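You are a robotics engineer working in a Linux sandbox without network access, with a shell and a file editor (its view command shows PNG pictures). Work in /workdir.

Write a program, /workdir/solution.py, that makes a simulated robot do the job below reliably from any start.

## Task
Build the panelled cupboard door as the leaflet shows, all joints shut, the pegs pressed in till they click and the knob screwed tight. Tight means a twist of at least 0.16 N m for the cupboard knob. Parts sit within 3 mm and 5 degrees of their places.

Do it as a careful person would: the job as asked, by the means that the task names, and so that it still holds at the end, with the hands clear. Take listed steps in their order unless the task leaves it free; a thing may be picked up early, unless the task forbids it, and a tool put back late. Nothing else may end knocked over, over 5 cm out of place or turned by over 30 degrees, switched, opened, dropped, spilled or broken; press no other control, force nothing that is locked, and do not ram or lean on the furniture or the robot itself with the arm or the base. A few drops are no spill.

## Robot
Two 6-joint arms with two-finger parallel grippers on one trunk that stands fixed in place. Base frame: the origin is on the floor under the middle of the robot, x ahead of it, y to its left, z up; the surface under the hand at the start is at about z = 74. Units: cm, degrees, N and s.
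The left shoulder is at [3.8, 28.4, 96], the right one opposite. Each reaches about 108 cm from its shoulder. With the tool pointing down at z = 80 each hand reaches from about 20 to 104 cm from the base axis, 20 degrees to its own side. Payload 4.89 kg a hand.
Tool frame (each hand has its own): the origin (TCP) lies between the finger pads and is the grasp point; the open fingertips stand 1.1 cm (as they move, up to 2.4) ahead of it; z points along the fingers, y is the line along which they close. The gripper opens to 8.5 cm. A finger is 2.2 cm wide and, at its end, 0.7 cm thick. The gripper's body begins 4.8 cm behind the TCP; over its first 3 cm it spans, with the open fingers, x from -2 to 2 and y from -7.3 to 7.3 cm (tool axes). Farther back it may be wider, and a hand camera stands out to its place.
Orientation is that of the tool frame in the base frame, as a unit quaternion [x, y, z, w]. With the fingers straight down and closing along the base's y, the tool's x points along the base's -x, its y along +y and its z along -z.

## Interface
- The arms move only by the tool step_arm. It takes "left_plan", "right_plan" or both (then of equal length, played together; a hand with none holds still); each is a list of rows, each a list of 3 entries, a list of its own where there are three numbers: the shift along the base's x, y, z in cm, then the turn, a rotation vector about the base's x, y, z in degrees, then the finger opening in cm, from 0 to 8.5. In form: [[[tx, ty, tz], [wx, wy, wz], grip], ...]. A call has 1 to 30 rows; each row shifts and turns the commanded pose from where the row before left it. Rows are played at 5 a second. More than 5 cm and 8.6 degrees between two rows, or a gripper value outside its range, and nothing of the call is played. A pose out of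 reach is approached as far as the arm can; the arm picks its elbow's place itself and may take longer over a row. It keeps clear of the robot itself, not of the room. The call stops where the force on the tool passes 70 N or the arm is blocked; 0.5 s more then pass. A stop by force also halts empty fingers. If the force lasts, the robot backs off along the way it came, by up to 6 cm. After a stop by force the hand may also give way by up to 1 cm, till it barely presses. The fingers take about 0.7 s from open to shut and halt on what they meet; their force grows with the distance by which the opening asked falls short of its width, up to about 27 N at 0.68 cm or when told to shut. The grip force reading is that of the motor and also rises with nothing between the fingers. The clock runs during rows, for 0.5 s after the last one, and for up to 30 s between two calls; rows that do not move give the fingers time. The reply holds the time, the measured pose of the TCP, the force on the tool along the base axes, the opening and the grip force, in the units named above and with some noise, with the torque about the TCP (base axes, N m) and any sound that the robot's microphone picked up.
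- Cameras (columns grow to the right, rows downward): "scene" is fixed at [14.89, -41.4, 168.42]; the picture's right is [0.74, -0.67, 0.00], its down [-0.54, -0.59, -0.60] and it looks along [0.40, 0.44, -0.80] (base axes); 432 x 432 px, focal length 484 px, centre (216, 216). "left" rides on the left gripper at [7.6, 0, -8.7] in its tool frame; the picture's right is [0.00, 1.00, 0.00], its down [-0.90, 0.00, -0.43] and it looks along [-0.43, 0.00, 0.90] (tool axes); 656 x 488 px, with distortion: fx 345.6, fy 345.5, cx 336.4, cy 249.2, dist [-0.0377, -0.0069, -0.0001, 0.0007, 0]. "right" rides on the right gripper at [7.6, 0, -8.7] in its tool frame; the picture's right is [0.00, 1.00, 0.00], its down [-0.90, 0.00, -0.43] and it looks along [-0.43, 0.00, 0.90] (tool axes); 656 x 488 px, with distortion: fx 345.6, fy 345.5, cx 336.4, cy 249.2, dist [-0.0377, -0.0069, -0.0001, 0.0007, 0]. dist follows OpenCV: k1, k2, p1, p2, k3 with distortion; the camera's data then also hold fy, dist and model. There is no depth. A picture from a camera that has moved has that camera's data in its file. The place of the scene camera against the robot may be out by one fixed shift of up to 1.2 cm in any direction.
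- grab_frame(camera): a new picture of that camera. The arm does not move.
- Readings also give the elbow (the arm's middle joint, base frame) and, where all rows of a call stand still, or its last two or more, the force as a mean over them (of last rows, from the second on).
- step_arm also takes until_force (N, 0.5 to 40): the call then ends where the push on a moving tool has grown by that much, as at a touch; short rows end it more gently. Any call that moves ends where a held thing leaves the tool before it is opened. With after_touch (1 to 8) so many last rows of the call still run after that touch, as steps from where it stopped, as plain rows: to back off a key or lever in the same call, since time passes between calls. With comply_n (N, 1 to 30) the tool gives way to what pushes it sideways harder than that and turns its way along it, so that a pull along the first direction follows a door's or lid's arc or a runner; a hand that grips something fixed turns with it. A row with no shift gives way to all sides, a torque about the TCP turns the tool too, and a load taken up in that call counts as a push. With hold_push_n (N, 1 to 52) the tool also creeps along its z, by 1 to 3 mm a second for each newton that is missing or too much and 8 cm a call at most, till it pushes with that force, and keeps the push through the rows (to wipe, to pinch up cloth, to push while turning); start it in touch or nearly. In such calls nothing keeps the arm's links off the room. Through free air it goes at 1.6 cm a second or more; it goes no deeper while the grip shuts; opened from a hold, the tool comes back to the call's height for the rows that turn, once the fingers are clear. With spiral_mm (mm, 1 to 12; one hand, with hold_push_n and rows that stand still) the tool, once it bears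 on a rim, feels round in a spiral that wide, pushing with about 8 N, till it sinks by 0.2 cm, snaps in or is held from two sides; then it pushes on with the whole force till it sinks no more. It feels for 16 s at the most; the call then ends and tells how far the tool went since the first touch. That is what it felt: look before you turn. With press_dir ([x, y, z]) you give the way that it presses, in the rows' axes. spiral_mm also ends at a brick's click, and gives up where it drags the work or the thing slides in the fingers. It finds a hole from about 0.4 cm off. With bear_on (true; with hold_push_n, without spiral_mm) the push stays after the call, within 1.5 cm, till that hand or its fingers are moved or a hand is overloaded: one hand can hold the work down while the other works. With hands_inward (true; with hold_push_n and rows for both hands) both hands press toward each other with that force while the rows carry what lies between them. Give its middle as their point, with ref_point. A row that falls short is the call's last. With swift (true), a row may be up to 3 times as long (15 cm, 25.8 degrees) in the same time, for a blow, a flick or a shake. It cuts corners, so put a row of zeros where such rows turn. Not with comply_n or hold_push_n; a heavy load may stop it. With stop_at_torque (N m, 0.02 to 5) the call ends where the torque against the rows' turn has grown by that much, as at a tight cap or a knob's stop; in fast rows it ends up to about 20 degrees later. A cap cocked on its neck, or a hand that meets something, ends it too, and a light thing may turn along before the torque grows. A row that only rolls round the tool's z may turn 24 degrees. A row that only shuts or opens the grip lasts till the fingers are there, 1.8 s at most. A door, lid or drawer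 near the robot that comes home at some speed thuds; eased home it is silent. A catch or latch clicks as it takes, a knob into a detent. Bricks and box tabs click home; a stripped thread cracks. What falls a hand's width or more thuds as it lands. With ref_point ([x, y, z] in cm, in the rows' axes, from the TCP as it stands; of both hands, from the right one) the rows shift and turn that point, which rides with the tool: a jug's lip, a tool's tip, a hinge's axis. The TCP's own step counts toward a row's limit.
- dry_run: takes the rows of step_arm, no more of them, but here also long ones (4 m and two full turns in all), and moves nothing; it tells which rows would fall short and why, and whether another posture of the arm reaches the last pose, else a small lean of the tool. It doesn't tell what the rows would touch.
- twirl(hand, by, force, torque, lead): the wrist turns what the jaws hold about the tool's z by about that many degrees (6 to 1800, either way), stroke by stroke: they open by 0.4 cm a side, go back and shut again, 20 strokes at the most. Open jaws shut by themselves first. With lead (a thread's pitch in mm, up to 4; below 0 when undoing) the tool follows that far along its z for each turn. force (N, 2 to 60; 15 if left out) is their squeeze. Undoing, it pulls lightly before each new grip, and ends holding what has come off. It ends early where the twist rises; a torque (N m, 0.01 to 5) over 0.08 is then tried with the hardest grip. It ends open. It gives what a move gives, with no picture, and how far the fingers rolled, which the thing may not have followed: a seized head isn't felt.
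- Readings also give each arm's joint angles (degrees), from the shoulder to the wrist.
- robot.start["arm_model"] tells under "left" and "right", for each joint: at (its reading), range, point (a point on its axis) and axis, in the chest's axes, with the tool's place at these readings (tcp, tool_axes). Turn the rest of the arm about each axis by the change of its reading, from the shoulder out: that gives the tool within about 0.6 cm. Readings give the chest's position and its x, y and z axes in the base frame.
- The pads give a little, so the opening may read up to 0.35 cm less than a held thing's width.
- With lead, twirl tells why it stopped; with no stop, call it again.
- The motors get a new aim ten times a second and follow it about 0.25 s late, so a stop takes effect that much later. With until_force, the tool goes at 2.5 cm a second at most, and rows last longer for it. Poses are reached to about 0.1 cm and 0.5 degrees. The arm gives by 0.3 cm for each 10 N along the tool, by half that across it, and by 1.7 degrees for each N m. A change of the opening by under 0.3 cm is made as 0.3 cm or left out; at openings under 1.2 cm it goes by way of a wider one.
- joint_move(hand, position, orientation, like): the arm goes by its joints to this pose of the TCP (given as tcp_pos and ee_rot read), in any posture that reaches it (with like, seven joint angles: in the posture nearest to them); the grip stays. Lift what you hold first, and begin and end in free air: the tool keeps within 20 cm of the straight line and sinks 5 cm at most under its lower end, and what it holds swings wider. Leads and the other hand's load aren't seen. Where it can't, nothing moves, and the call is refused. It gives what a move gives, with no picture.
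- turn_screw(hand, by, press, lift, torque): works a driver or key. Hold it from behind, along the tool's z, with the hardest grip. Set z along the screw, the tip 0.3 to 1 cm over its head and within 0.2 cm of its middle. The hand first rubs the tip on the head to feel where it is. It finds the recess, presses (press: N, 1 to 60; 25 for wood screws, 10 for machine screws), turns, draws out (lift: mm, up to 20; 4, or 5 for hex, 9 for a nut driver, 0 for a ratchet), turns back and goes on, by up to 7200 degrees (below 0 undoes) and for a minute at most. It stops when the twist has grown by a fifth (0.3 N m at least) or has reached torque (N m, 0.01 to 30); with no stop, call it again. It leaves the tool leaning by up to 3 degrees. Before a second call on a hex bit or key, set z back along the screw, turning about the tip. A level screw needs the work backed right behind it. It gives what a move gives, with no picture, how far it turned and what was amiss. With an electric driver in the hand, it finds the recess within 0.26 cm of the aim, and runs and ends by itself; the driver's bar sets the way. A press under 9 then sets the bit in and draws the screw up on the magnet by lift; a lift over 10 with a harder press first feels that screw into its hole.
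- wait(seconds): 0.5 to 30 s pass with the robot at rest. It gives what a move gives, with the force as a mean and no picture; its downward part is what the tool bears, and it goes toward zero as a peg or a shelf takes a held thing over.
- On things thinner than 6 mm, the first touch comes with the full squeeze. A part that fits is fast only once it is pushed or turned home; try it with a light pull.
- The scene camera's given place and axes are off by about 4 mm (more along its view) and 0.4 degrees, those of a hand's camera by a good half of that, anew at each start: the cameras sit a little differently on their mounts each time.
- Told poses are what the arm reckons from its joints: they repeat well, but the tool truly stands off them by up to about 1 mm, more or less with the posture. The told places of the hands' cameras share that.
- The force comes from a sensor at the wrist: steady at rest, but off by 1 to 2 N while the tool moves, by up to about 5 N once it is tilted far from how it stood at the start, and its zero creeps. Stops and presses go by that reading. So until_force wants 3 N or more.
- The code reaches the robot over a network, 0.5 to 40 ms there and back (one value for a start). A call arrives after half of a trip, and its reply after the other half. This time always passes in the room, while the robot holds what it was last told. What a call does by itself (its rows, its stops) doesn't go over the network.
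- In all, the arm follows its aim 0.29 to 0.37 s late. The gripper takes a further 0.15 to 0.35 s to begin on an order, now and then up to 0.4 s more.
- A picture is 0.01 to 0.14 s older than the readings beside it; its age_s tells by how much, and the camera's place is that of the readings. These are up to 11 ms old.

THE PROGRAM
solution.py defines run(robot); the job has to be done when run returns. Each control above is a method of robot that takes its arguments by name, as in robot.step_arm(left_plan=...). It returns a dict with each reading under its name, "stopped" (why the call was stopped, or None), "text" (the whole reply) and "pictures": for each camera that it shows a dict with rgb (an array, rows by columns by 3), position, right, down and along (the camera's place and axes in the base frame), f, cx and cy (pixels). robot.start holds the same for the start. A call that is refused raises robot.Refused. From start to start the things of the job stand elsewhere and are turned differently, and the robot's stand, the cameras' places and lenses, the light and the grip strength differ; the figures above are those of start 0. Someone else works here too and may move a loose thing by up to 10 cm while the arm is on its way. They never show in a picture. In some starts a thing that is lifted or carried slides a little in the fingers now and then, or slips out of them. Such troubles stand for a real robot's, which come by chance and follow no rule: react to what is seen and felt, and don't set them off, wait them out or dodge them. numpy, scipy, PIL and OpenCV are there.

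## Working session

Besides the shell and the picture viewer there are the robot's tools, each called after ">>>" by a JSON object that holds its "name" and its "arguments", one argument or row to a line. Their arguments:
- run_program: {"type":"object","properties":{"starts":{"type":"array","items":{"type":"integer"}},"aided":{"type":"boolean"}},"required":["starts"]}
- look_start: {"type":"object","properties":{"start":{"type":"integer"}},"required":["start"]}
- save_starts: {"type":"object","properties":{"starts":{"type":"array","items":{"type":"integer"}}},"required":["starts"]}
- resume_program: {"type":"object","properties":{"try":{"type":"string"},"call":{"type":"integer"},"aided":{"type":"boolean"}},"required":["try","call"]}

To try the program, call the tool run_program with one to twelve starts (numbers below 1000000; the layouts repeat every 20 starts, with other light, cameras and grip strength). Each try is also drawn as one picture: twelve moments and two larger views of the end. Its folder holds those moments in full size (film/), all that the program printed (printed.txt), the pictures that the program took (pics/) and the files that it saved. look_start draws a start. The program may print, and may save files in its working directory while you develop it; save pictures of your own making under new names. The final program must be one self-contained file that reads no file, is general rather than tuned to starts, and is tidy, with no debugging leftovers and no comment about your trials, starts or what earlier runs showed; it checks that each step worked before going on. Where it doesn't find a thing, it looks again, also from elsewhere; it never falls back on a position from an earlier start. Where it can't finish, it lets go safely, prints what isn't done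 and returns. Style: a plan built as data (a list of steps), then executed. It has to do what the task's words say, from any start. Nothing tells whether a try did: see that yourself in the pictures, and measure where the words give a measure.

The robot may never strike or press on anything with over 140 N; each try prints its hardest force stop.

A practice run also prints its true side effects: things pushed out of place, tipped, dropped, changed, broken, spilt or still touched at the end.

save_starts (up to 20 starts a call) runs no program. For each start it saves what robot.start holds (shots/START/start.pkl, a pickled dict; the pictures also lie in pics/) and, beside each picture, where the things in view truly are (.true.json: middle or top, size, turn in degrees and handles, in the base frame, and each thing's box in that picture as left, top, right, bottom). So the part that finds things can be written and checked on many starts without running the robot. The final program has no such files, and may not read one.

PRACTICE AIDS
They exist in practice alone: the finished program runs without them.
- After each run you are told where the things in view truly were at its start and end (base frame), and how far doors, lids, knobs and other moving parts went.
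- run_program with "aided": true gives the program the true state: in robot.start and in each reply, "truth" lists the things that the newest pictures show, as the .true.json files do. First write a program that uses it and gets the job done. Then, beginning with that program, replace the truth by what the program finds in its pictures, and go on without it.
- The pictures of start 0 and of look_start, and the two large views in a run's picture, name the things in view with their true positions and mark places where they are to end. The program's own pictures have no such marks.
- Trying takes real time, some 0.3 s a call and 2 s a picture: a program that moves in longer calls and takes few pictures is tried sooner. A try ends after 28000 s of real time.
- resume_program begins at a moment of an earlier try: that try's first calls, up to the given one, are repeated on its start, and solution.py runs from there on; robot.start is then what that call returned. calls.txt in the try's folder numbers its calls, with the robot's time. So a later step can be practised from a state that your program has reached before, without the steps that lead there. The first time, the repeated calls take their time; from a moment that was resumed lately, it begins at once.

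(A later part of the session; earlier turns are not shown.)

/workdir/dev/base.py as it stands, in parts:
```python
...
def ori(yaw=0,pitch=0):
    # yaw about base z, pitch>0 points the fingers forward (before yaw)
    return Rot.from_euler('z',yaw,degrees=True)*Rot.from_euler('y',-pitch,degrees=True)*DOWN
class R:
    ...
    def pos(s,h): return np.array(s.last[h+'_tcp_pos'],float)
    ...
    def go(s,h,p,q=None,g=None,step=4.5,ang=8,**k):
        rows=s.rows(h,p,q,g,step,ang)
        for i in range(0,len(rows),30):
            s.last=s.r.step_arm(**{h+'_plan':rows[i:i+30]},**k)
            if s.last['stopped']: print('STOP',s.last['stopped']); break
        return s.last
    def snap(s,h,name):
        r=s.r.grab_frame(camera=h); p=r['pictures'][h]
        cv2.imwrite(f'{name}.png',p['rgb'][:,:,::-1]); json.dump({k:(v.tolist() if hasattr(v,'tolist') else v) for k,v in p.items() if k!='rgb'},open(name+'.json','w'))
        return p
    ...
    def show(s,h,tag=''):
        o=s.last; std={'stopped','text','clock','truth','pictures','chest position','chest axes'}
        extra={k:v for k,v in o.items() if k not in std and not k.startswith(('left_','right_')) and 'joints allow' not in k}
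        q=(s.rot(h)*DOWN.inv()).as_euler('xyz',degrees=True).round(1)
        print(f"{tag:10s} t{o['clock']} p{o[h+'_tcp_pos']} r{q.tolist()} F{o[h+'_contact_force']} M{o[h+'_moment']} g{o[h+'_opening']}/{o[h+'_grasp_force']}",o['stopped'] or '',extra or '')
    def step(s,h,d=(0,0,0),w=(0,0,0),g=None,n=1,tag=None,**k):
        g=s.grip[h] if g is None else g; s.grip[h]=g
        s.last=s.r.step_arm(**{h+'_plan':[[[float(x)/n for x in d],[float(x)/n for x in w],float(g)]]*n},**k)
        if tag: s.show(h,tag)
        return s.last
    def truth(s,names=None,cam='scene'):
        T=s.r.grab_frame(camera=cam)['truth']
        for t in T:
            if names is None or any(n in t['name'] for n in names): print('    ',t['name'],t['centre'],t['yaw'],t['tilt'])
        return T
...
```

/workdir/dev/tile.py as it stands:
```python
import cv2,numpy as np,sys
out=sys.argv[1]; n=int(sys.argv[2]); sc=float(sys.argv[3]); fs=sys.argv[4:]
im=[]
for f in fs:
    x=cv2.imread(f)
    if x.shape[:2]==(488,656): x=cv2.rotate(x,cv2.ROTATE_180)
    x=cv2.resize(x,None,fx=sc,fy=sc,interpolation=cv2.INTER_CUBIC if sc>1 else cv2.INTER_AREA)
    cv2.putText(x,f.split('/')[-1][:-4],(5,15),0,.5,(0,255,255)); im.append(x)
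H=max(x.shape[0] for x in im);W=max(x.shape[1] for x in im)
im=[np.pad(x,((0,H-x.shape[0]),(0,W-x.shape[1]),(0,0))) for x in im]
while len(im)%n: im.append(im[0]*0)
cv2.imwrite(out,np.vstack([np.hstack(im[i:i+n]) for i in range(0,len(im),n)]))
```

>>> {"name": "run_program", "arguments": {
  "starts": [0],
  "aided": true
}}

```text
start 0: the program ran to its end; ended at 106 s after 79 calls; force stops 0; side effects: door rail is still touched; picture: runs/006_start0/film.png
truly, at the start (base frame, cm): hinge stile middle [66.2, 3.6, 75.3], turned -44.0 degrees; knob stile middle [77.8, -35.7, 75.9], turned 172.0 degrees; end rail middle [53.2, 44.4, 75.3], turned -160.0 degrees; dark middle rail middle [68.7, 46.4, 75.3], turned 14.0 degrees; end rail middle [60.1, 26.5, 75.3], turned 104.0 degrees; raised panel middle [82.0, 42.6, 75.3], turned -178.0 degrees; raised panel middle [57.3, -20.9, 75.3], turned -111.0 degrees; joint peg middle [71.5, -14.1, 76.9], turned -99.0 degrees; joint peg middle [70.9, -17.6, 76.9], turned -99.0 degrees; joint peg middle [70.3, -21.2, 76.9], turned -99.0 degrees; joint peg middle [75.1, -14.7, 76.9], turned -99.0 degrees; joint peg middle [74.5, -18.2, 76.9], turned -99.0 degrees; joint peg middle [73.9, -21.8, 76.9], turned -99.0 degrees; cupboard knob middle [91.9, -24.3, 75.6], turned -133.0 degrees; joint peg block middle [72.7, -17.9, 75.0], turned -99.0 degrees; door leaflet middle [93.7, 2.4, 87.3], turned -93.0 degrees
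truly, at the end (base frame, cm): hinge stile middle [79.3, 7.1, 75.4], turned -89.0 degrees; knob stile middle [77.8, -35.7, 75.9], turned 172.0 degrees; end rail middle [53.2, 44.4, 75.3], turned -160.0 degrees; dark middle rail middle [68.7, 46.4, 75.3], turned 14.0 degrees; end rail middle [70.9, 19.6, 75.4], turned 90.0 degrees; raised panel middle [82.0, 42.6, 75.3], turned -178.0 degrees; raised panel middle [57.3, -20.9, 75.3], turned -111.0 degrees; joint peg middle [71.5, -14.1, 76.9], turned -99.0 degrees; joint peg middle [70.9, -17.6, 76.9], turned -99.0 degrees; joint peg middle [70.3, -21.2, 76.9], turned -99.0 degrees; joint peg middle [75.1, -14.7, 76.9], turned -99.0 degrees; joint peg middle [74.5, -18.2, 76.9], turned -99.0 degrees; joint peg middle [73.9, -21.8, 76.9], turned -99.0 degrees; cupboard knob middle [91.9, -24.3, 75.6], turned -133.0 degrees; door leaflet middle [93.7, 2.4, 87.3], turned -93.0 degrees; joint peg block middle [72.7, -17.9, 75.0], turned -99.0 degrees
 1.1] M[0.02, -0.09, 0.01] g4.0/26.9  
lift       t84.2 p[60.11, 26.45, 80.98] r[-0.1, 0.0, 14.3] F[-0.3, 0.0, -1.1] M[0.03, -0.04, -0.03] g4.0/26.9  
down       t88.7 p[67.61, 19.55, 76.96] r[-0.1, -0.1, 0.1] F[-1.5, -0.3, 1.9] M[0.05, -0.29, -0.01] g4.0/26.8 stopped in row 8 (left hand): the force on the tool changed by as much as was asked; the commanded pose now lies on the row's line, as far along as the tool got {'stopped in row 8 (left hand)': "the force on the tool changed by as much as was asked; the commanded pose now lies on the row's line, as far along as the tool got"}
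open       t90.0 p[67.61, 19.56, 76.96] r[-0.1, -0.1, 0.1] F[-0.6, -0.3, 0.3] M[0.03, -0.08, 0.0] g5.0/0.1  
grip       t91.9 p[67.61, 19.56, 76.97] r[-0.1, -0.1, 0.1] F[-0.5, 0.0, 0.1] M[0.0, -0.09, -0.01] g4.0/26.6  
in         t93.0 p[68.03, 19.57, 76.97] r[-0.1, 0.0, 0.1] F[-0.7, -0.3, 0.2] M[0.04, -0.13, -0.02] g4.0/27.0  
in         t94.1 p[68.39, 19.57, 76.96] r[-0.1, -0.1, 0.1] F[-0.3, -0.1, 0.2] M[0.03, -0.06, 0.0] g4.0/26.6  
in         t95.2 p[68.81, 19.57, 76.99] r[-0.1, 0.0, 0.1] F[-1.2, -0.2, 0.2] M[0.0, -0.14, -0.02] g4.0/26.8  
in         t96.3 p[69.21, 19.56, 76.96] r[-0.1, -0.1, 0.1] F[-1.4, 0.0, 0.0] M[0.01, -0.21, -0.01] g4.0/26.5  
in         t97.3 p[69.63, 19.57, 76.97] r[-0.1, -0.1, 0.1] F[-1.2, -0.4, 0.2] M[0.06, -0.14, -0.02] g4.0/27.1  
in         t98.4 p[70.04, 19.57, 76.98] r[-0.1, -0.1, 0.1] F[-1.2, -0.5, 1.1] M[0.07, -0.02, -0.01] g4.0/26.4  
in         t99.5 p[70.42, 19.59, 77.0] r[-0.1, -0.1, 0.1] F[-1.5, -0.3, 1.1] M[0.05, -0.04, -0.02] g4.0/26.7  
in         t100.5 p[70.82, 19.54, 77.0] r[-0.1, 0.0, 0.1] F[-1.3, 0.5, -0.1] M[0.0, -0.15, -0.02] g4.0/26.3  
in         t101.6 p[71.18, 19.53, 76.97] r[-0.1, -0.1, 0.1] F[-0.5, -0.3, 0.2] M[0.05, -0.04, -0.01] g4.0/26.6  
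in         t102.7 p[71.23, 19.54, 76.97] r[0.0, 0.1, 0.0] F[-13.6, 0.5, 2.7] M[0.09, -0.18, -0.08] g4.0/26.6  
in         t103.8 p[71.28, 19.54, 76.98] r[0.3, 0.9, 0.0] F[-25.1, 2.5, 5.0] M[0.05, 0.09, 0.02] g3.96/26.4  
     hinge stile [79.5, 7.1, 75.3] -90.0 0
     end rail [53.2, 44.4, 75.3] -160.0 0
     end rail [71.3, 19.5, 75.4] 90.0 0
out        t105.1 p[71.28, 19.55, 76.98] r[0.2, 0.5, 0.0] F[-4.5, -0.4, 1.4] M[0.05, 0.16, 0.01] g3.96/26.1  
out        t106.4 p[70.86, 19.55, 76.99] r[0.2, 0.0, -0.1] F[-0.5, 0.0, 0.3] M[0.11, 0.03, -0.03] g3.96/25.9  
     hinge stile [79.3, 7.1, 75.4] -89.0 0
     end rail [53.2, 44.4, 75.3] -160.0 0
     end rail [70.9, 19.6, 75.4] 90.0 0
```

```bash
cd /workdir; d=runs/006_start0; sed -E "s/\{'stopped in.*//; s/: the force on the tool changed.*//" $d/printed.txt | head -52 | cut -c1-260; python3 dev/tile.py view/b.png 2 1 $d/{held_stile,held_rail,rail_before,rail_in}.png
```

```text
touch8.5   t7.0 p[73.98, 16.05, 75.08] r[0.0, 0.0, 0.0] F[-0.4, -0.5, 1.7] M[0.08, -0.02, -0.01] g8.52/0.2 stopped in row 8 (left hand)
still      t8.3 p[73.98, 16.05, 75.08] r[0.0, 0.0, 0.0] F[-0.1, -0.5, 1.0] M[0.07, -0.01, 0.0] g8.52/0.6  
touch6.5   t13.3 p[74.0, 15.94, 75.77] r[0.0, 0.0, 0.0] F[-0.1, 0.0, 1.9] M[0.0, -0.03, -0.04] g6.52/0.3 stopped in row 8 (left hand)
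still      t14.6 p[74.0, 15.94, 75.77] r[0.0, 0.0, 0.0] F[-0.2, -0.3, 1.3] M[0.04, -0.04, -0.01] g6.52/0.2  
touch5.5   t19.3 p[74.04, 16.03, 76.0] r[0.0, 0.0, 0.0] F[-0.8, -0.1, 1.1] M[0.01, -0.07, 0.0] g5.56/0.0 stopped in row 7 (left hand)
still      t20.6 p[74.04, 16.03, 76.0] r[0.0, 0.0, 0.0] F[-0.1, 0.2, 0.4] M[-0.02, -0.03, 0.0] g5.56/0.1  
touch4     t25.6 p[73.95, 15.98, 76.25] r[0.0, 0.0, 0.0] F[-0.2, 0.2, 1.4] M[-0.04, -0.03, 0.01] g4.04/0.1 stopped in row 8 (left hand)
still      t26.8 p[73.95, 15.97, 76.25] r[0.0, 0.0, 0.0] F[-0.4, 0.0, 0.3] M[0.0, -0.03, 0.01] g4.04/0.0  
touch0     t31.8 p[74.04, 16.04, 76.39] r[0.0, 0.0, 0.0] F[-0.1, -0.5, 1.1] M[0.05, -0.02, 0.0] g0.0/18.9 stopped in row 8 (left hand)
still      t33.0 p[74.04, 16.04, 76.39] r[0.0, 0.0, 0.0] F[0.2, -0.3, 0.1] M[0.03, 0.0, 0.01] g0.0/18.7  
-0.3       t33.9 p[74.04, 16.04, 76.39] r[0.0, 0.0, 0.0] F[-2.1, 0.2, 6.8] M[0.04, 0.03, 0.0] g0.0/20.0  
still      t35.2 p[74.04, 16.04, 76.39] r[0.0, 0.0, 0.0] F[-2.0, 0.2, 6.6] M[0.05, 0.04, 0.01] g0.0/19.3  
-0.3       t36.0 p[74.04, 16.04, 76.39] r[0.0, 0.0, 0.0] F[-4.1, 0.8, 13.1] M[0.08, 0.06, 0.03] g0.0/19.5  
still      t37.3 p[74.04, 16.04, 76.39] r[0.0, 0.0, 0.0] F[-3.9, 0.7, 13.1] M[0.09, 0.11, 0.0] g0.0/19.3  
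+0.1       t38.2 p[74.04, 16.04, 76.39] r[0.0, 0.0, 0.0] F[-3.5, 0.5, 11.0] M[0.07, 0.07, 0.02] g0.0/19.6  
clock: 38.2
left_tcp_pos: [74.04, 16.04, 76.39]
left_ee_rot: [0.0, 1.0, 0.0, 0.0]
left_contact_force: [-3.5, 0.5, 11.0]
left_moment: [0.07, 0.07, 0.02]
left_opening: 0.0
left_grasp_force: 19.6
left_joint angles: [10.3, 46.8, 0.0, 81.9, 128.7, 90.0, 10.3]
left_elbow: [36.4, 35.81, 125.11]
right_tcp_pos: [49.98, -44.97, 105.0]
right_ee_rot: [0.0, 1.0, 0.0, 0.0]
right_contact_force: [0.2, -0.1, -0.2]
right_moment: [0.0, 0.05, 0.01]
right_opening: 8.52
right_grasp_force: 0.0
right_joint angles: [-21.6, -8.3, 0.0, 111.4, 103.1, 90.0, -21.6]
right_elbow: [0.5, -39.11, 138.11]
left joints allow a turn about the tool's z of: [180.0, -160.0]
chest position: [-0.02, 0.01, 95.99]
chest axes: [[1.0, 0.0, 0.0003], [0.0, 1.0, 0.0], [-0.0003, 0.0, 1.0]]
batten top t44.6 p[82.25, 12.03, 78.2] r[0.2, 0.1, 89.8] F[-1.0, 0.2, 1.4] M[-0.03, -0.1, 0.0] g0.0/19.2 stopped in row 10 (left hand)
batten x   t49.8 p[80.42, 12.0, 76.83] r[0.2, -0.3, 89.8] F[-1.1, -0.2, -0.3] M[0.02, -0.09, -0.01] g0.0/19.0 stopped in row 10 (left hand)
grip       t59.0 p[66.2, 3.67, 77.29] r[0.1, 0.0, -43.8] F[-1.0, 0.7, 1.4] M[-0.11, -0.06, 0.01] g4.4/26.8  
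lift       t60.2 p[66.19, 3.66, 81.3] r[0.1, 0.0, -43.8] F[-0.5, 0.0, -2.1] M[0.0, -0.08, -0.01] g4.4/27.1  
down       t65.0 p[76.53, 7.03, 77.3] r[-0.2, 0.0, -90.0] F[-0.8, 0.3, 0.7] M[-0.02, -0.14, 0.01] g4.4/26.9 stopped in row 7 (left hand)
open       t66.3 p[76.52, 7.03, 77.3] r[-0.2, 0.0, -90.0] F[-0.4, 0.1, 0.6] M[-0.01, -0.06, 0.0] g6.04/0.1  
     hinge stile [76.5, 7.0, 75.3] -90.0 0
push       t75.9 p[76.21, 7.02, 77.19] r[0.0, -0.1, -0.2] F[-2.0, 0.5, 0.0] M[-0.03, 0.04, 0.01] g0.0/17.3 stopped in row 19 (left hand)
     hinge stile [79.5, 7.0, 75.3] -90.0 0
grip       t82.9 p[60.06, 26.44, 76.97] r[0.0, 0.0, 14.3] F[-0.8, 0.1, 1.1] M[0.02, -0.09, 0.01] g4.0/26.9  
lift       t84.2 p[60.11, 26.45, 80.98] r[-0.1, 0.0, 14.3] F[-0.3, 0.0, -1.1] M[0.03, -0.04, -0.03] g4.0/26.9  
down       t88.7 p[67.61, 19.55, 76.96] r[-0.1, -0.1, 0.1] F[-1.5, -0.3, 1.9] M[0.05, -0.29, -0.01] g4.0/26.8 stopped in row 8 (left hand)
open       t90.0 p[67.61, 19.56, 76.96] r[-0.1, -0.1, 0.1] F[-0.6, -0.3, 0.3] M[0.03, -0.08, 0.0] g5.0/0.1  
grip       t91.9 p[67.61, 19.56, 76.97] r[-0.1, -0.1, 0.1] F[-0.5, 0.0, 0.1] M[0.0, -0.09, -0.01] g4.0/26.6  
in         t93.0 p[68.03, 19.57, 76.97] r[-0.1, 0.0, 0.1] F[-0.7, -0.3, 0.2] M[0.04, -0.13, -0.02] g4.0/27.0  
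in         t94.1 p[68.39, 19.57, 76.96] r[-0.1, -0.1, 0.1] F[-0.3, -0.1, 0.2] M[0.03, -0.06, 0.0] g4.0/26.6  
in         t95.2 p[68.81, 19.57, 76.99] r[-0.1, 0.0, 0.1] F[-1.2, -0.2, 0.2] M[0.0, -0.14, -0.02] g4.0/26.8  
```

View /workdir/view/b.png

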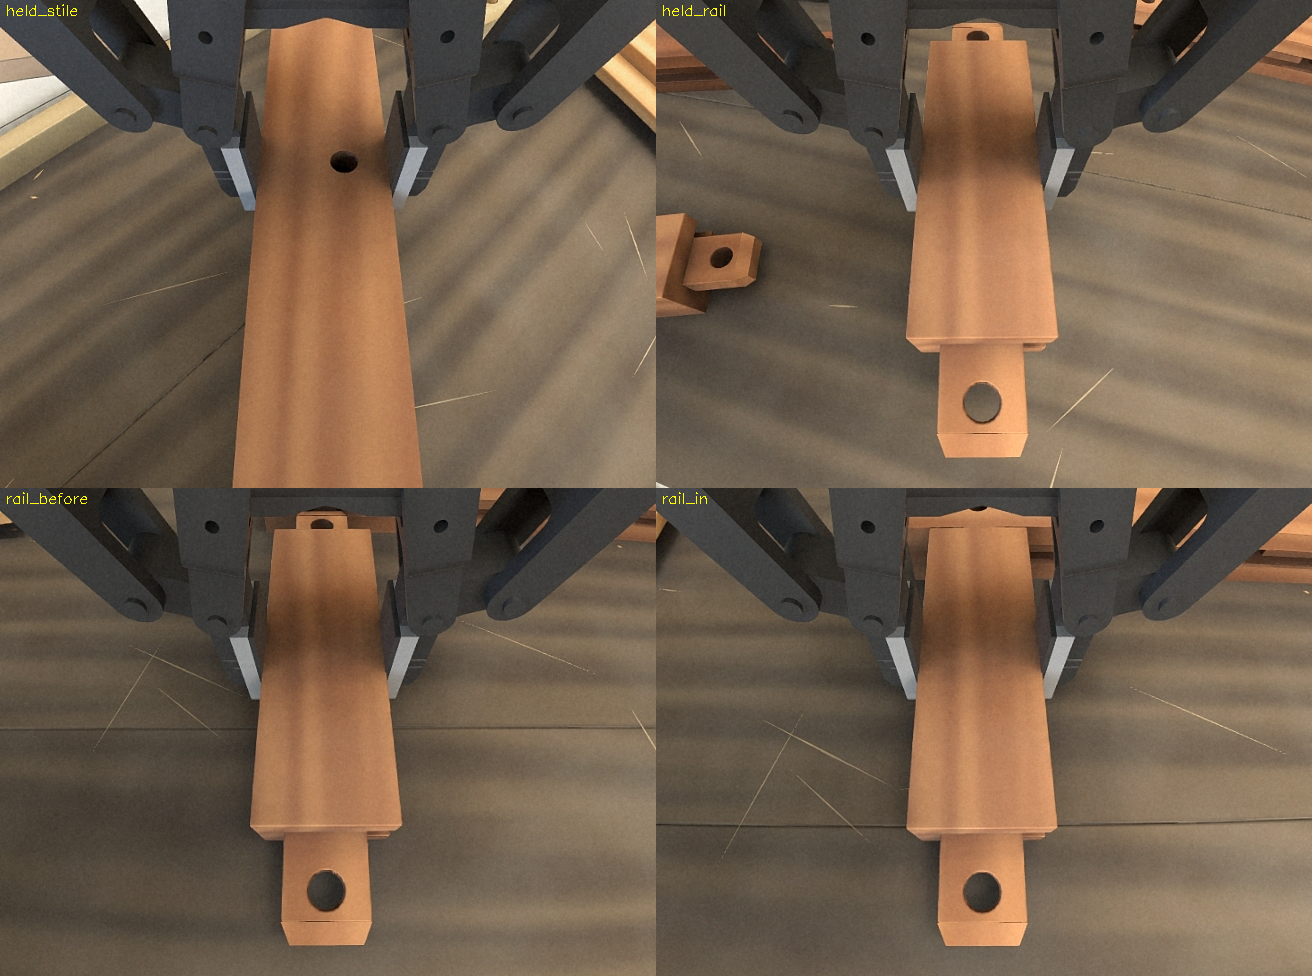

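```bash
cd /workdir; python3 - <<'E'
s=open('dev/base.py').read()
s=s.replace("not k.startswith(('left_','right_'))","not k.startswith(('left_','right_','stopped'))").replace("o['stopped'] or ''","(o['stopped'] or '')[:s.cut]").replace("s.n=0","s.n=0; s.cut=60")
open('dev/base.py','w').write(s)
E
cat dev/base.py > solution.py; cat >> solution.py <<'E'
def run(robot):
    r=R(robot); h='left'; Y=7.05
    r.go('right',[50,-45,105],ori())
    def pick(h,x,y,yaw,z,g):
        p=r.pos(h); r.go(h,[p[0],p[1],86],None); r.go(h,[x,y,86],ori(yaw),g); r.go(h,[x,y,z],ori(yaw),step=2); r.step(h,g=0); r.step(h,[0,0,84-z],n=3)
    def place(h,x,y,yaw,z):
        r.go(h,[x,y,84],ori(yaw)); r.go(h,[x,y,z+.5],ori(yaw)); r.go(h,[x,y,z+.4],ori(yaw)); r.step(h,[0,0,-1.0],n=7,until_force=4,tag='down')
    pick(h,66.2,3.6,-44,77.3,6.5); place(h,77.5,Y,-90,77.3); r.step(h,g=6); r.step(h,[0,0,5],n=2)
    r.go(h,[72.5,7,82],ori(0),0); r.go(h,[72.5,7,77.2]); r.step(h,[6,0,0],n=20,until_force=15,tag='push'); r.step(h,[-1,0,0]); r.step(h,[0,0,8],n=2)
    for x,y,yaw,slot in [(60.1,26.5,14,12.5),(68.7,46.4,-76,0),(53.2,44.4,-70,-12.5)]:
        pick(h,x,y,yaw,77,6); place(h,67.6,Y+slot,0,77); r.step(h,[5,0,0],n=15,until_force=15,tag='rail in'); r.step(h,g=5.5); r.step(h,[0,0,6],n=2)
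    r.truth(['hinge','rail'])
    def panel(h,x,y,yaw,slot):
        pick(h,x,y,yaw,77.97,7); r.show(h,'panel'); r.snap(h,'held_panel'); place(h,55.3,Y+slot,0,77.97); r.snap(h,'panel_down')
        for i in range(7): r.step(h,[2,0,0],n=5,until_force=15,tag='in')
        for i in range(6): 
            r.step(h,[.4,0,0],n=2,until_force=15,tag='in')
            if r.last['stopped']: break
        r.snap(h,'panel_in'); r.step(h,g=6.2,tag='open'); r.step(h,[0,0,8],n=2)
    panel(h,82,42.6,-88,6.25)
    r.go(h,[55,45,100],ori()); h='right'
    panel(h,57.3,-20.9,-21,-6.25)
    r.truth(['hinge','rail','panel'])
    pick(h,77.8,-35.7,-8,77.3,6.5); place(h,58.6,Y,-90,77.3); r.step(h,g=5.5); r.step(h,[0,0,5],n=2)
    r.go(h,[54,Y,82],ori(0),0); r.go(h,[54,Y,77.2]); r.snap(h,'kstile_before')
    for i in range(16):
        r.step(h,[.5,0,0],n=2,tag='kst')
        if r.last['right_contact_force'][0]<-25: break
    r.step(h,[-2,0,0]); r.step(h,[0,0,12],n=3); r.go(h,[68,Y,94],ori(0),8.5); r.snap(h,'frame'); r.truth(['stile','rail','panel'])
    r.go(h,[68,-10,90],ori(0),2.5)
E
```

```text
(no output)
```

>>> {"name": "run_program", "arguments": {
  "starts": [0],
  "aided": true
}}

```text
start 0: the program ran to its end; ended at 210 s after 141 calls; force stops 2, the hardest at 92 N; side effects: none; picture: runs/007_start0/film.png
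truly, at the start (base frame, cm): hinge stile middle [66.2, 3.6, 75.3], turned -44.0 degrees; knob stile middle [77.8, -35.7, 75.9], turned 172.0 degrees; end rail middle [53.2, 44.4, 75.3], turned -160.0 degrees; dark middle rail middle [68.7, 46.4, 75.3], turned 14.0 degrees; end rail middle [60.1, 26.5, 75.3], turned 104.0 degrees; raised panel middle [82.0, 42.6, 75.3], turned -178.0 degrees; raised panel middle [57.3, -20.9, 75.3], turned -111.0 degrees; joint peg middle [71.5, -14.1, 76.9], turned -99.0 degrees; joint peg middle [70.9, -17.6, 76.9], turned -99.0 degrees; joint peg middle [70.3, -21.2, 76.9], turned -99.0 degrees; joint peg middle [75.1, -14.7, 76.9], turned -99.0 degrees; joint peg middle [74.5, -18.2, 76.9], turned -99.0 degrees; joint peg middle [73.9, -21.8, 76.9], turned -99.0 degrees; cupboard knob middle [91.9, -24.3, 75.6], turned -133.0 degrees; joint peg block middle [72.7, -17.9, 75.0], turned -99.0 degrees; door leaflet middle [93.7, 2.4, 87.3], turned -93.0 degrees
truly, at the end (base frame, cm): hinge stile middle [73.9, 9.5, 75.3], turned -68.0 degrees; knob stile middle [63.4, 6.3, 75.9], turned 86.0 degrees; end rail middle [77.2, -11.4, 76.0], turned 69.0 degrees; dark middle rail middle [77.8, 11.6, 75.3], turned 20.0 degrees; end rail middle [73.9, 29.2, 75.3], turned 64.0 degrees; raised panel middle [76.4, 22.7, 77.1], turned -116.0 degrees; raised panel middle [70.7, -3.1, 76.4], turned -94.0 degrees; joint peg middle [71.4, -14.3, 76.9], turned -100.0 degrees; joint peg middle [70.7, -17.8, 76.9], turned -100.0 degrees; joint peg middle [70.1, -21.4, 76.9], turned -100.0 degrees; joint peg middle [74.9, -14.9, 76.9], turned -100.0 degrees; joint peg middle [74.3, -18.4, 76.9], turned -100.0 degrees; joint peg middle [73.7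, -22.0, 76.9], turned -100.0 degrees; cupboard knob middle [91.9, -24.3, 75.6], turned -133.0 degrees; joint peg block middle [72.5, -18.1, 75.0], turned -100.0 degrees; door leaflet middle [95.1, 2.4, 87.3], turned -91.0 degrees
changed {'stops so far': '2, the hardest at 92 N'}
kst        t190.2 p[54.46, 7.08, 77.18] r[-0.2, -0.0, -0.3] F[0.1, 0.0, 0.6] M[-0.02, 0.03, 0.02] g0.0/19.6  {'stops so far': '2, the hardest at 92 N'}
kst        t191.3 p[55.02, 7.07, 77.18] r[-0.2, -0.0, -0.3] F[-0.5, 0.4, 0.3] M[-0.07, -0.06, 0.0] g0.0/19.4  {'stops so far': '2, the hardest at 92 N'}
kst        t192.3 p[55.51, 7.03, 77.17] r[-0.2, -0.0, -0.3] F[-1.0, 0.3, 0.8] M[-0.04, 0.03, 0.0] g0.0/19.4  {'stops so far': '2, the hardest at 92 N'}
kst        t193.4 p[56.03, 7.07, 77.17] r[-0.2, -0.0, -0.3] F[-0.1, 0.1, 0.4] M[-0.05, 0.03, 0.0] g0.0/19.5  {'stops so far': '2, the hardest at 92 N'}
kst        t194.5 p[56.49, 7.03, 77.22] r[-0.2, -0.0, -0.3] F[0.0, 0.4, 0.5] M[-0.08, 0.02, 0.01] g0.0/17.2  {'stops so far': '2, the hardest at 92 N'}
kst        t195.6 p[57.01, 7.05, 77.12] r[-0.2, -0.0, -0.3] F[-0.8, 0.2, 1.1] M[-0.07, 0.05, 0.01] g0.0/19.7  {'stops so far': '2, the hardest at 92 N'}
kst        t196.6 p[57.44, 7.1, 77.11] r[-0.2, 0.1, -0.3] F[-3.3, 0.3, 0.7] M[-0.02, 0.09, -0.02] g0.0/19.7  {'stops so far': '2, the hardest at 92 N'}
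kst        t197.7 p[57.96, 7.09, 77.16] r[-0.2, 0.1, -0.3] F[-2.1, -0.2, 1.0] M[-0.05, 0.05, -0.02] g0.0/19.6  {'stops so far': '2, the hardest at 92 N'}
kst        t198.8 p[58.48, 7.06, 77.14] r[-0.2, 0.1, -0.3] F[-2.0, 0.2, -0.3] M[-0.01, 0.1, 0.0] g0.0/19.6  {'stops so far': '2, the hardest at 92 N'}
kst        t199.8 p[58.87, 7.09, 77.16] r[-0.2, 0.2, -0.3] F[-3.3, -0.3, -0.4] M[-0.06, 0.07, -0.02] g0.0/20.1  {'stops so far': '2, the hardest at 92 N'}
kst        t200.9 p[59.46, 7.03, 77.22] r[-0.2, 0.1, -0.3] F[-2.5, 0.4, 0.0] M[-0.05, 0.03, -0.01] g0.0/20.0  {'stops so far': '2, the hardest at 92 N'}
kst        t202.0 p[59.63, 7.05, 77.19] r[-0.3, 0.5, -0.3] F[-13.0, -2.1, 2.1] M[-0.08, 0.27, -0.07] g0.0/19.7  {'stops so far': '2, the hardest at 92 N'}
kst        t203.1 p[59.8, 7.04, 77.16] r[-0.5, 0.8, -0.3] F[-20.3, -3.4, 3.6] M[-0.14, 0.27, -0.11] g0.0/19.8  {'stops so far': '2, the hardest at 92 N'}
kst        t204.1 p[60.06, 6.98, 77.14] r[-0.5, 1.0, -0.5] F[-27.4, -5.3, 6.0] M[-0.14, 0.27, -0.14] g0.0/17.3  {'stops so far': '2, the hardest at 92 N'}
     hinge stile [73.9, 9.5, 75.3] -68.0 0
     knob stile [63.4, 6.3, 75.9] 86.0 0
     end rail [77.2, -11.4, 76.0] 69.0 90
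     dark middle rail [77.8, 11.6, 75.3] 20.0 0
     end rail [73.9, 29.2, 75.3] 64.0 0
     raised panel [76.4, 22.7, 77.1] -116.0 0
     raised panel [70.7, -3.1, 76.4] -94.0 10
```

```bash
cd /workdir; d=$(ls -d runs/*_start0 | tail -1); head -52 $d/printed.txt| cut -c1-200; tail -2 $d/calls.txt; python3 dev/tile.py view/b.png 3 1 $d/{held_panel,panel_down,panel_in,kstile_before,frame}.png
```

```text
down       t16.1 p[77.49, 7.08, 76.71] r[-0.2, -0.0, -90.1] F[-0.2, -0.4, 0.7] M[0.05, -0.04, 0.01] g0.0/17.8  
push       t28.1 p[78.46, 7.01, 77.27] r[0.0, 0.1, 0.0] F[-0.8, 0.0, 0.5] M[0.0, -0.1, 0.0] g0.0/21.4  
down       t43.1 p[67.64, 19.55, 76.96] r[-0.1, -0.0, -0.1] F[-0.2, 0.4, 0.5] M[-0.03, -0.11, 0.0] g3.96/26.9 stopped in row 7 (left hand): the force on the tool changed  
rail in    t46.8 p[72.55, 19.56, 76.96] r[-0.1, 0.2, -0.1] F[-0.7, 0.0, 0.0] M[0.01, -0.08, -0.04] g3.96/26.3  
down       t63.4 p[67.61, 7.09, 77.44] r[0.1, -0.0, 0.3] F[1.0, 0.9, 1.1] M[-0.06, 0.06, -0.01] g4.0/26.4 stopped in row 4 (left hand): the force on the tool changed  
rail in    t67.1 p[72.36, 7.04, 77.37] r[0.5, 0.3, -0.2] F[-0.9, 0.0, 0.0] M[-0.05, -0.12, -0.04] g4.0/26.6  
STOP stopped in row 1 (left hand): the force on the tool passed its limit at 72 N (the readings are from after the stop); the commanded pose is now the measured one
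down       t85.0 p[67.74, -5.48, 78.9] r[1.1, -0.2, 0.2] F[-1.4, -0.2, 1.6] M[0.01, -0.01, 0.0] g4.0/26.8 stopped in row 3 (left hand): the force on the tool changed  {'stops so far': '1, the hardest 
rail in    t88.7 p[72.79, -5.47, 78.98] r[0.7, -0.3, 0.1] F[-1.7, -0.3, 2.6] M[-0.12, -0.05, -0.05] g4.0/27.2  {'stops so far': '1, the hardest at 72 N'}
     hinge stile [63.9, 4.1, 75.3] -44.0 0
     end rail [72.8, -5.4, 78.0] -90.0 0
     dark middle rail [71.6, 7.3, 76.2] 86.0 8
     end rail [72.5, 19.5, 75.3] 90.0 0
panel      t101.8 p[82.02, 42.61, 83.99] r[0.2, -0.0, -88.2] F[-0.4, 0.1, -1.4] M[-0.01, -0.06, -0.02] g5.48/27.1  {'stops so far': '1, the hardest at 72 N'}
STOP stopped in row 1 (left hand): the force on the tool passed its limit at 92 N (the readings are from after the stop); the commanded pose is now the measured one
down       t108.0 p[55.52, 13.28, 80.48] r[-0.0, -0.1, 0.2] F[-2.9, 0.3, 5.6] M[0.0, -0.13, -0.02] g5.48/26.4 stopped in row 3 (left hand): the force on the tool changed  {'stops so far': '2, the hard
in         t109.8 p[57.49, 13.33, 80.46] r[-0.1, -0.1, 0.2] F[-2.0, -0.4, 0.9] M[0.02, -0.13, 0.0] g5.48/26.4  {'stops so far': '2, the hardest at 92 N'}
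in         t111.4 p[59.48, 13.28, 80.48] r[-0.1, -0.1, 0.2] F[-1.2, -0.6, -0.4] M[-0.01, -0.15, -0.04] g5.48/26.2  {'stops so far': '2, the hardest at 92 N'}
in         t113.1 p[61.45, 13.28, 80.46] r[-0.1, 0.0, 0.2] F[-1.3, -0.1, -0.1] M[0.0, -0.08, 0.0] g5.48/26.1  {'stops so far': '2, the hardest at 92 N'}
in         t114.8 p[63.47, 13.33, 80.47] r[-0.1, 0.0, 0.2] F[-1.7, -0.1, 0.4] M[-0.02, -0.09, -0.04] g5.48/26.1  {'stops so far': '2, the hardest at 92 N'}
in         t116.5 p[65.47, 13.28, 80.38] r[-0.0, -0.1, 0.2] F[-1.2, 0.2, -1.5] M[-0.04, -0.18, 0.01] g5.48/26.0  {'stops so far': '2, the hardest at 92 N'}
in         t118.1 p[67.45, 13.31, 80.48] r[-0.0, -0.1, 0.2] F[-0.7, 0.1, -1.4] M[-0.02, -0.1, -0.01] g5.48/25.6  {'stops so far': '2, the hardest at 92 N'}
in         t119.8 p[69.45, 13.29, 80.39] r[-0.0, -0.1, 0.2] F[-1.4, 0.1, -1.8] M[-0.02, -0.21, 0.0] g5.48/25.9  {'stops so far': '2, the hardest at 92 N'}
in         t120.9 p[69.87, 13.3, 80.43] r[-0.0, -0.2, 0.2] F[-1.1, -0.2, -1.8] M[0.03, -0.15, -0.01] g5.48/26.0  {'stops so far': '2, the hardest at 92 N'}
in         t121.9 p[70.31, 13.33, 80.43] r[-0.0, -0.1, 0.2] F[-1.2, 0.0, -1.2] M[-0.01, -0.15, -0.01] g5.48/26.2  {'stops so far': '2, the hardest at 92 N'}
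in         t123.0 p[70.71, 13.32, 80.45] r[-0.0, -0.1, 0.2] F[-0.5, -0.1, -1.2] M[0.01, -0.07, -0.02] g5.48/26.2  {'stops so far': '2, the hardest at 92 N'}
in         t124.1 p[71.09, 13.29, 80.44] r[-0.0, -0.1, 0.2] F[-1.0, 0.2, -1.0] M[-0.03, -0.14, -0.01] g5.48/26.7  {'stops so far': '2, the hardest at 92 N'}
in         t125.2 p[71.49, 13.31, 80.46] r[-0.0, -0.1, 0.2] F[-1.0, -0.2, -1.6] M[0.03, -0.12, -0.01] g5.48/26.4  {'stops so far': '2, the hardest at 92 N'}
in         t126.2 p[71.91, 13.31, 80.47] r[-0.0, -0.1, 0.2] F[-0.6, -0.5, -1.6] M[0.06, -0.08, -0.01] g5.48/26.1  {'stops so far': '2, the hardest at 92 N'}
open       t127.6 p[71.91, 13.31, 80.47] r[-0.0, -0.2, 0.2] F[-1.0, -0.1, 0.2] M[0.02, -0.13, -0.01] g6.24/0.0  {'stops so far': '2, the hardest at 92 N'}
panel      t141.3 p[57.24, -20.79, 83.99] r[-0.1, 0.1, -21.1] F[0.5, -0.3, -1.5] M[0.03, 0.09, -0.01] g5.48/27.0  {'stops so far': '2, the hardest at 92 N'}
down       t147.0 p[55.43, 0.8, 78.93] r[0.3, -0.3, 0.5] F[0.6, 0.8, 2.1] M[0.12, -0.09, 0.02] g5.52/26.3 stopped in row 3 (right hand): the force on the tool changed {'stops so far': '2, the hardest 
in         t148.7 p[57.19, 0.73, 79.12] r[0.2, 0.3, 0.3] F[-4.9, -0.1, 6.6] M[0.26, -0.14, 0.13] g5.52/26.4  {'stops so far': '2, the hardest at 92 N'}
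in         t150.4 p[59.11, 0.76, 79.12] r[0.2, 0.3, 0.3] F[-5.5, -1.5, 6.7] M[0.32, -0.07, 0.14] g5.52/26.9  {'stops so far': '2, the hardest at 92 N'}
in         t152.1 p[61.12, 0.77, 79.11] r[0.2, 0.3, 0.3] F[-5.7, -1.0, 6.3] M[0.38, -0.08, 0.18] g5.52/26.1  {'stops so far': '2, the hardest at 92 N'}
in         t153.8 p[63.1, 0.76, 79.09] r[0.1, 0.3, 0.1] F[-4.7, -1.9, 5.9] M[0.28, 0.01, 0.02] g5.52/26.4  {'stops so far': '2, the hardest at 92 N'}
in         t155.4 p[64.95, 0.79, 79.04] r[0.1, 0.7, 0.3] F[-10.7, -1.9, 6.3] M[0.34, 0.06, 0.15] g5.52/27.0  {'stops so far': '2, the hardest at 92 N'}
in         t157.1 p[66.97, 0.75, 78.98] r[0.1, 0.7, 0.5] F[-9.9, -0.7, 4.7] M[0.27, 0.02, 0.2] g5.52/26.5  {'stops so far': '2, the hardest at 92 N'}
in         t158.8 p[68.88, 0.8, 78.93] r[-0.1, 1.0, 0.5] F[-11.4, -1.6, 4.6] M[0.29, 0.14, 0.17] g5.52/26.9  {'stops so far': '2, the hardest at 92 N'}
in         t159.8 p[68.94, 0.74, 79.0] r[0.0, 1.5, 0.9] F[-21.9, -3.7, 6.2] M[0.25, 0.37, 0.38] g5.52/26.8  {'stops so far': '2, the hardest at 92 N'}
in         t160.9 p[69.06, 0.72, 79.06] r[0.0, 1.9, 1.0] F[-30.1, -5.7, 9.5] M[0.28, 0.48, 0.53] g5.52/26.3  {'stops so far': '2, the hardest at 92 N'}
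in         t162.3 p[69.56, 0.71, 79.17] r[0.1, 1.6, 1.3] F[-0.6, -0.8, 1.1] M[0.07, -0.06, -0.03] g5.52/27.0 stopped in row 2 (right hand): the force on the tool changed {'stops so far': '2, the harde
open       t164.5 p[69.49, 0.77, 79.08] r[0.1, 1.6, 1.3] F[0.0, 0.2, 0.3] M[-0.05, 0.01, 0.02] g6.24/0.0  {'stops so far': '2, the hardest at 92 N'}
     hinge stile [73.9, 9.4, 75.3] -68.0 0
     end rail [77.6, -10.3, 76.0] -119.0 90
     dark middle rail [77.8, 11.5, 75.3] 20.0 0
     end rail [73.8, 29.1, 75.3] 65.0 0
     raised panel [76.4, 22.6, 77.1] -115.0 0
     raised panel [69.2, 0.8, 76.2] -89.0 10
down       t182.6 p[58.62, 7.01, 77.28] r[0.3, -0.2, -89.7] F[0.4, 0.0, -1.3] M[0.03, 0.06, 0.02] g4.4/26.5 stopped in row 6 (right hand): the force on the tool changed {'stops so far': '2, the hardes
kst        t190.2 p[54.46, 7.08, 77.18] r[-0.2, -0.0, -0.3] F[0.1, 0.0, 0.6] M[-0.02, 0.03, 0.02] g0.0/19.6  {'stops so far': '2, the hardest at 92 N'}
kst        t191.3 p[55.02, 7.07, 77.18] r[-0.2, -0.0, -0.3] F[-0.5, 0.4, 0.3] M[-0.07, -0.06, 0.0] g0.0/19.4  {'stops so far': '2, the hardest at 92 N'}
140 207.6 s grab_frame
141 209.7 s step_arm
```

View /workdir/view/b.png

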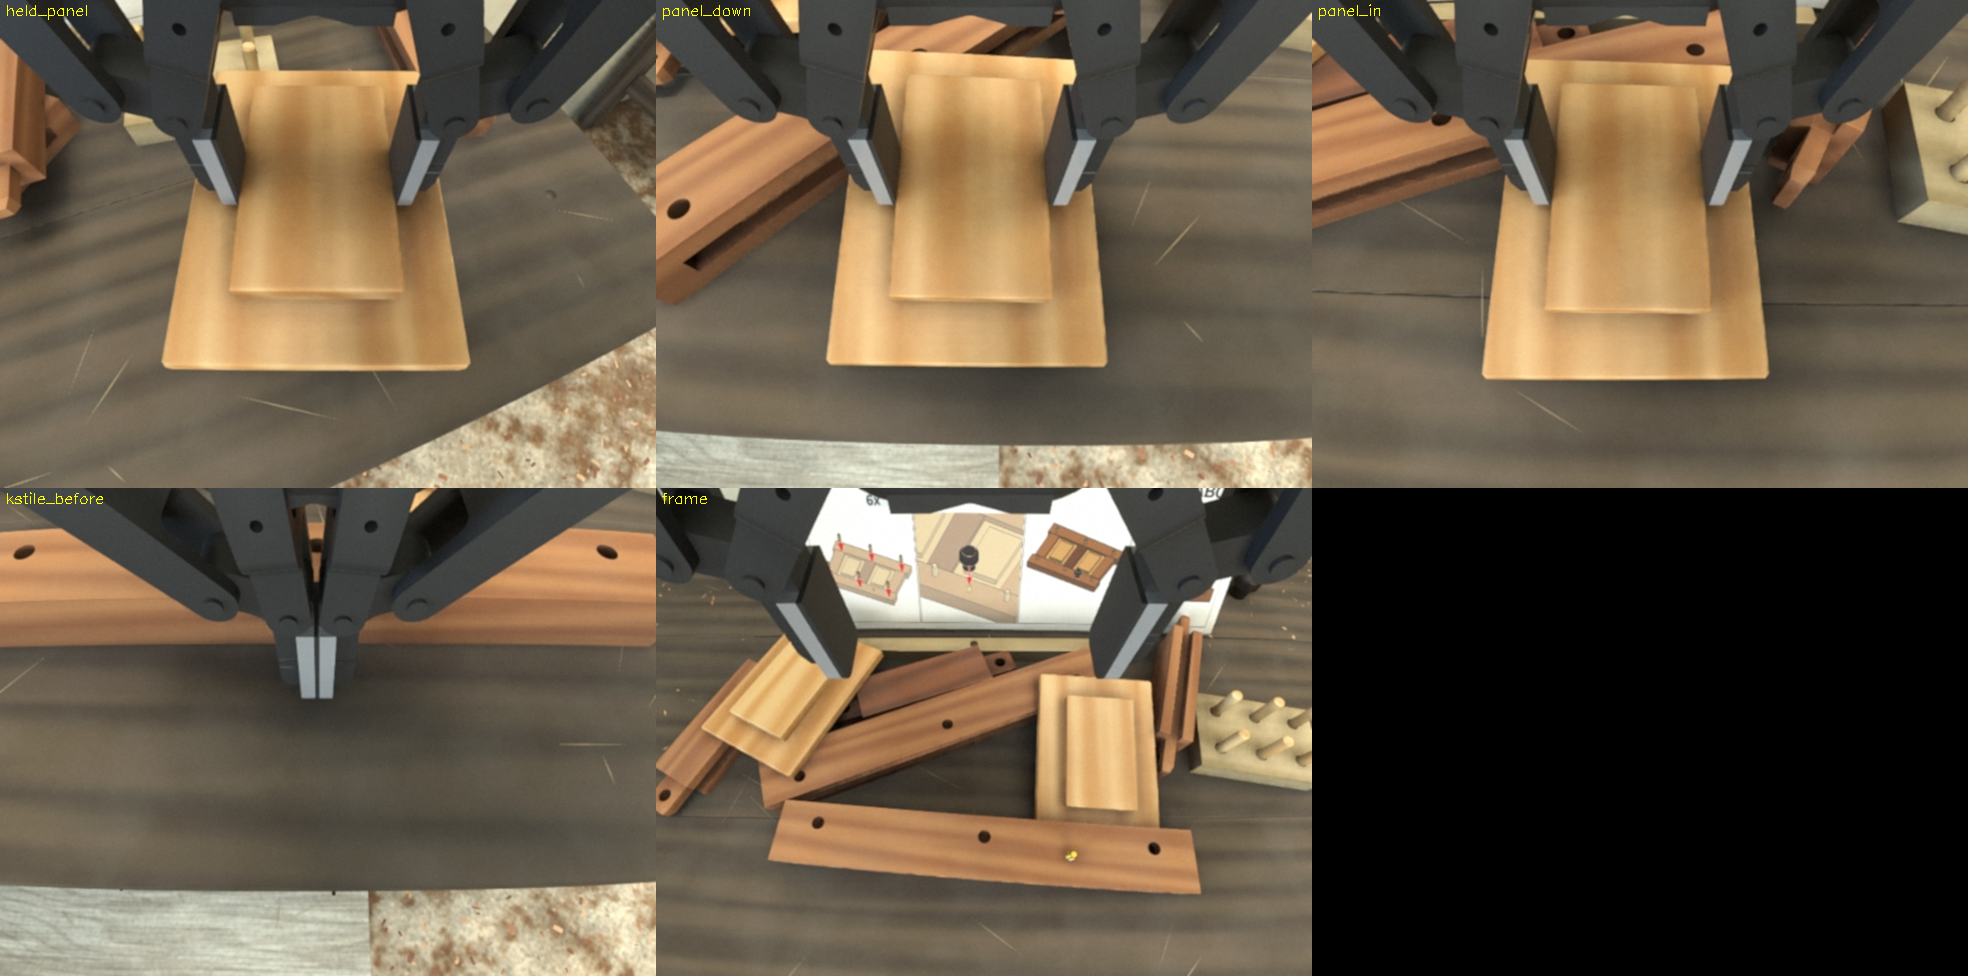

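```bash
cd /workdir; d=runs/007_start0; head -14 $d/calls.txt; ls $d/film
```

```text
1 1.5 s step_arm
2 3.0 s step_arm
3 5.0 s step_arm
4 6.7 s step_arm
5 9.0 s step_arm
6 10.3 s step_arm
7 12.1 s step_arm
8 13.2 s step_arm
9 14.1 s step_arm
10 16.1 s step_arm
11 18.2 s step_arm
12 19.3 s step_arm
13 22.4 s step_arm
14 23.4 s step_arm
00_0s.png
01_16s.png
02_34s.png
03_53s.png
04_73s.png
05_93s.png
06_105s.png
07_125s.png
08_149s.png
09_166s.png
10_194s.png
11_210s.png
```

View /workdir/runs/007_start0/film.png

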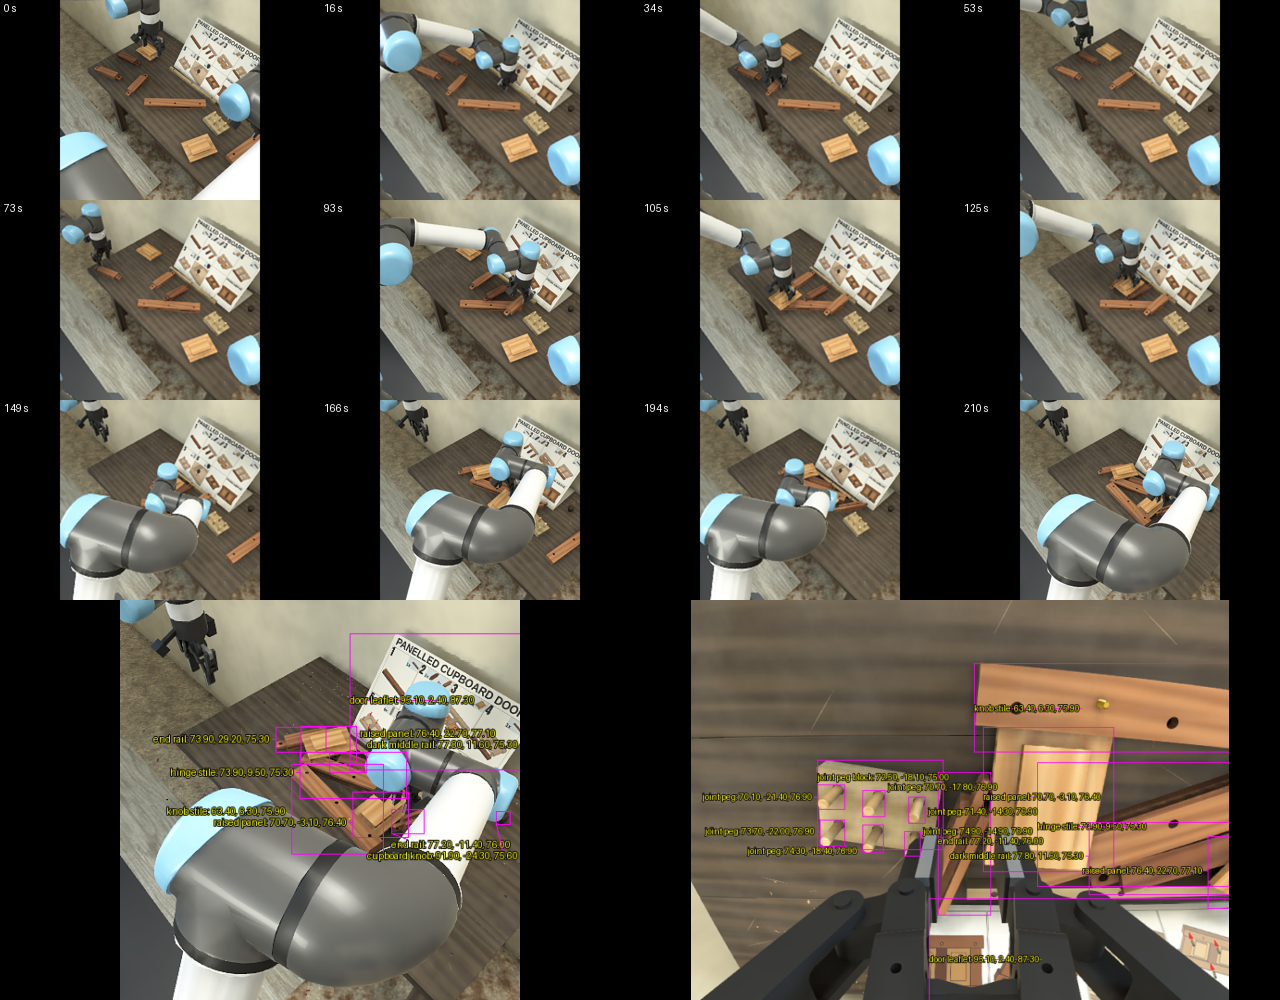

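```bash
cd /workdir; sed -i "s/'chest axes'}/'chest axes','stops so far'}/" dev/base.py; cat dev/base.py > solution.py; cat >> solution.py <<'E'
def run(robot):
    r=R(robot); h='left'; r.grip[h]=6.5
    r.show(h,'start'); r.truth(['hinge'])
    r.go(h,[66.2,3.6,77.3],ori(-44),step=2); r.show(h,'down'); r.truth(['hinge'],'left')
    r.step(h,g=0,tag='grip'); r.truth(['hinge'],'left')
    r.step(h,[0,0,6.7],n=3,tag='lift'); print(r.last['text'][-300:]); r.truth(['hinge'],'left')
    r.go(h,[77.5,7,84],ori(-90)); r.show(h,'carry'); r.truth(['hinge'])
E
```

```text
(no output)
```

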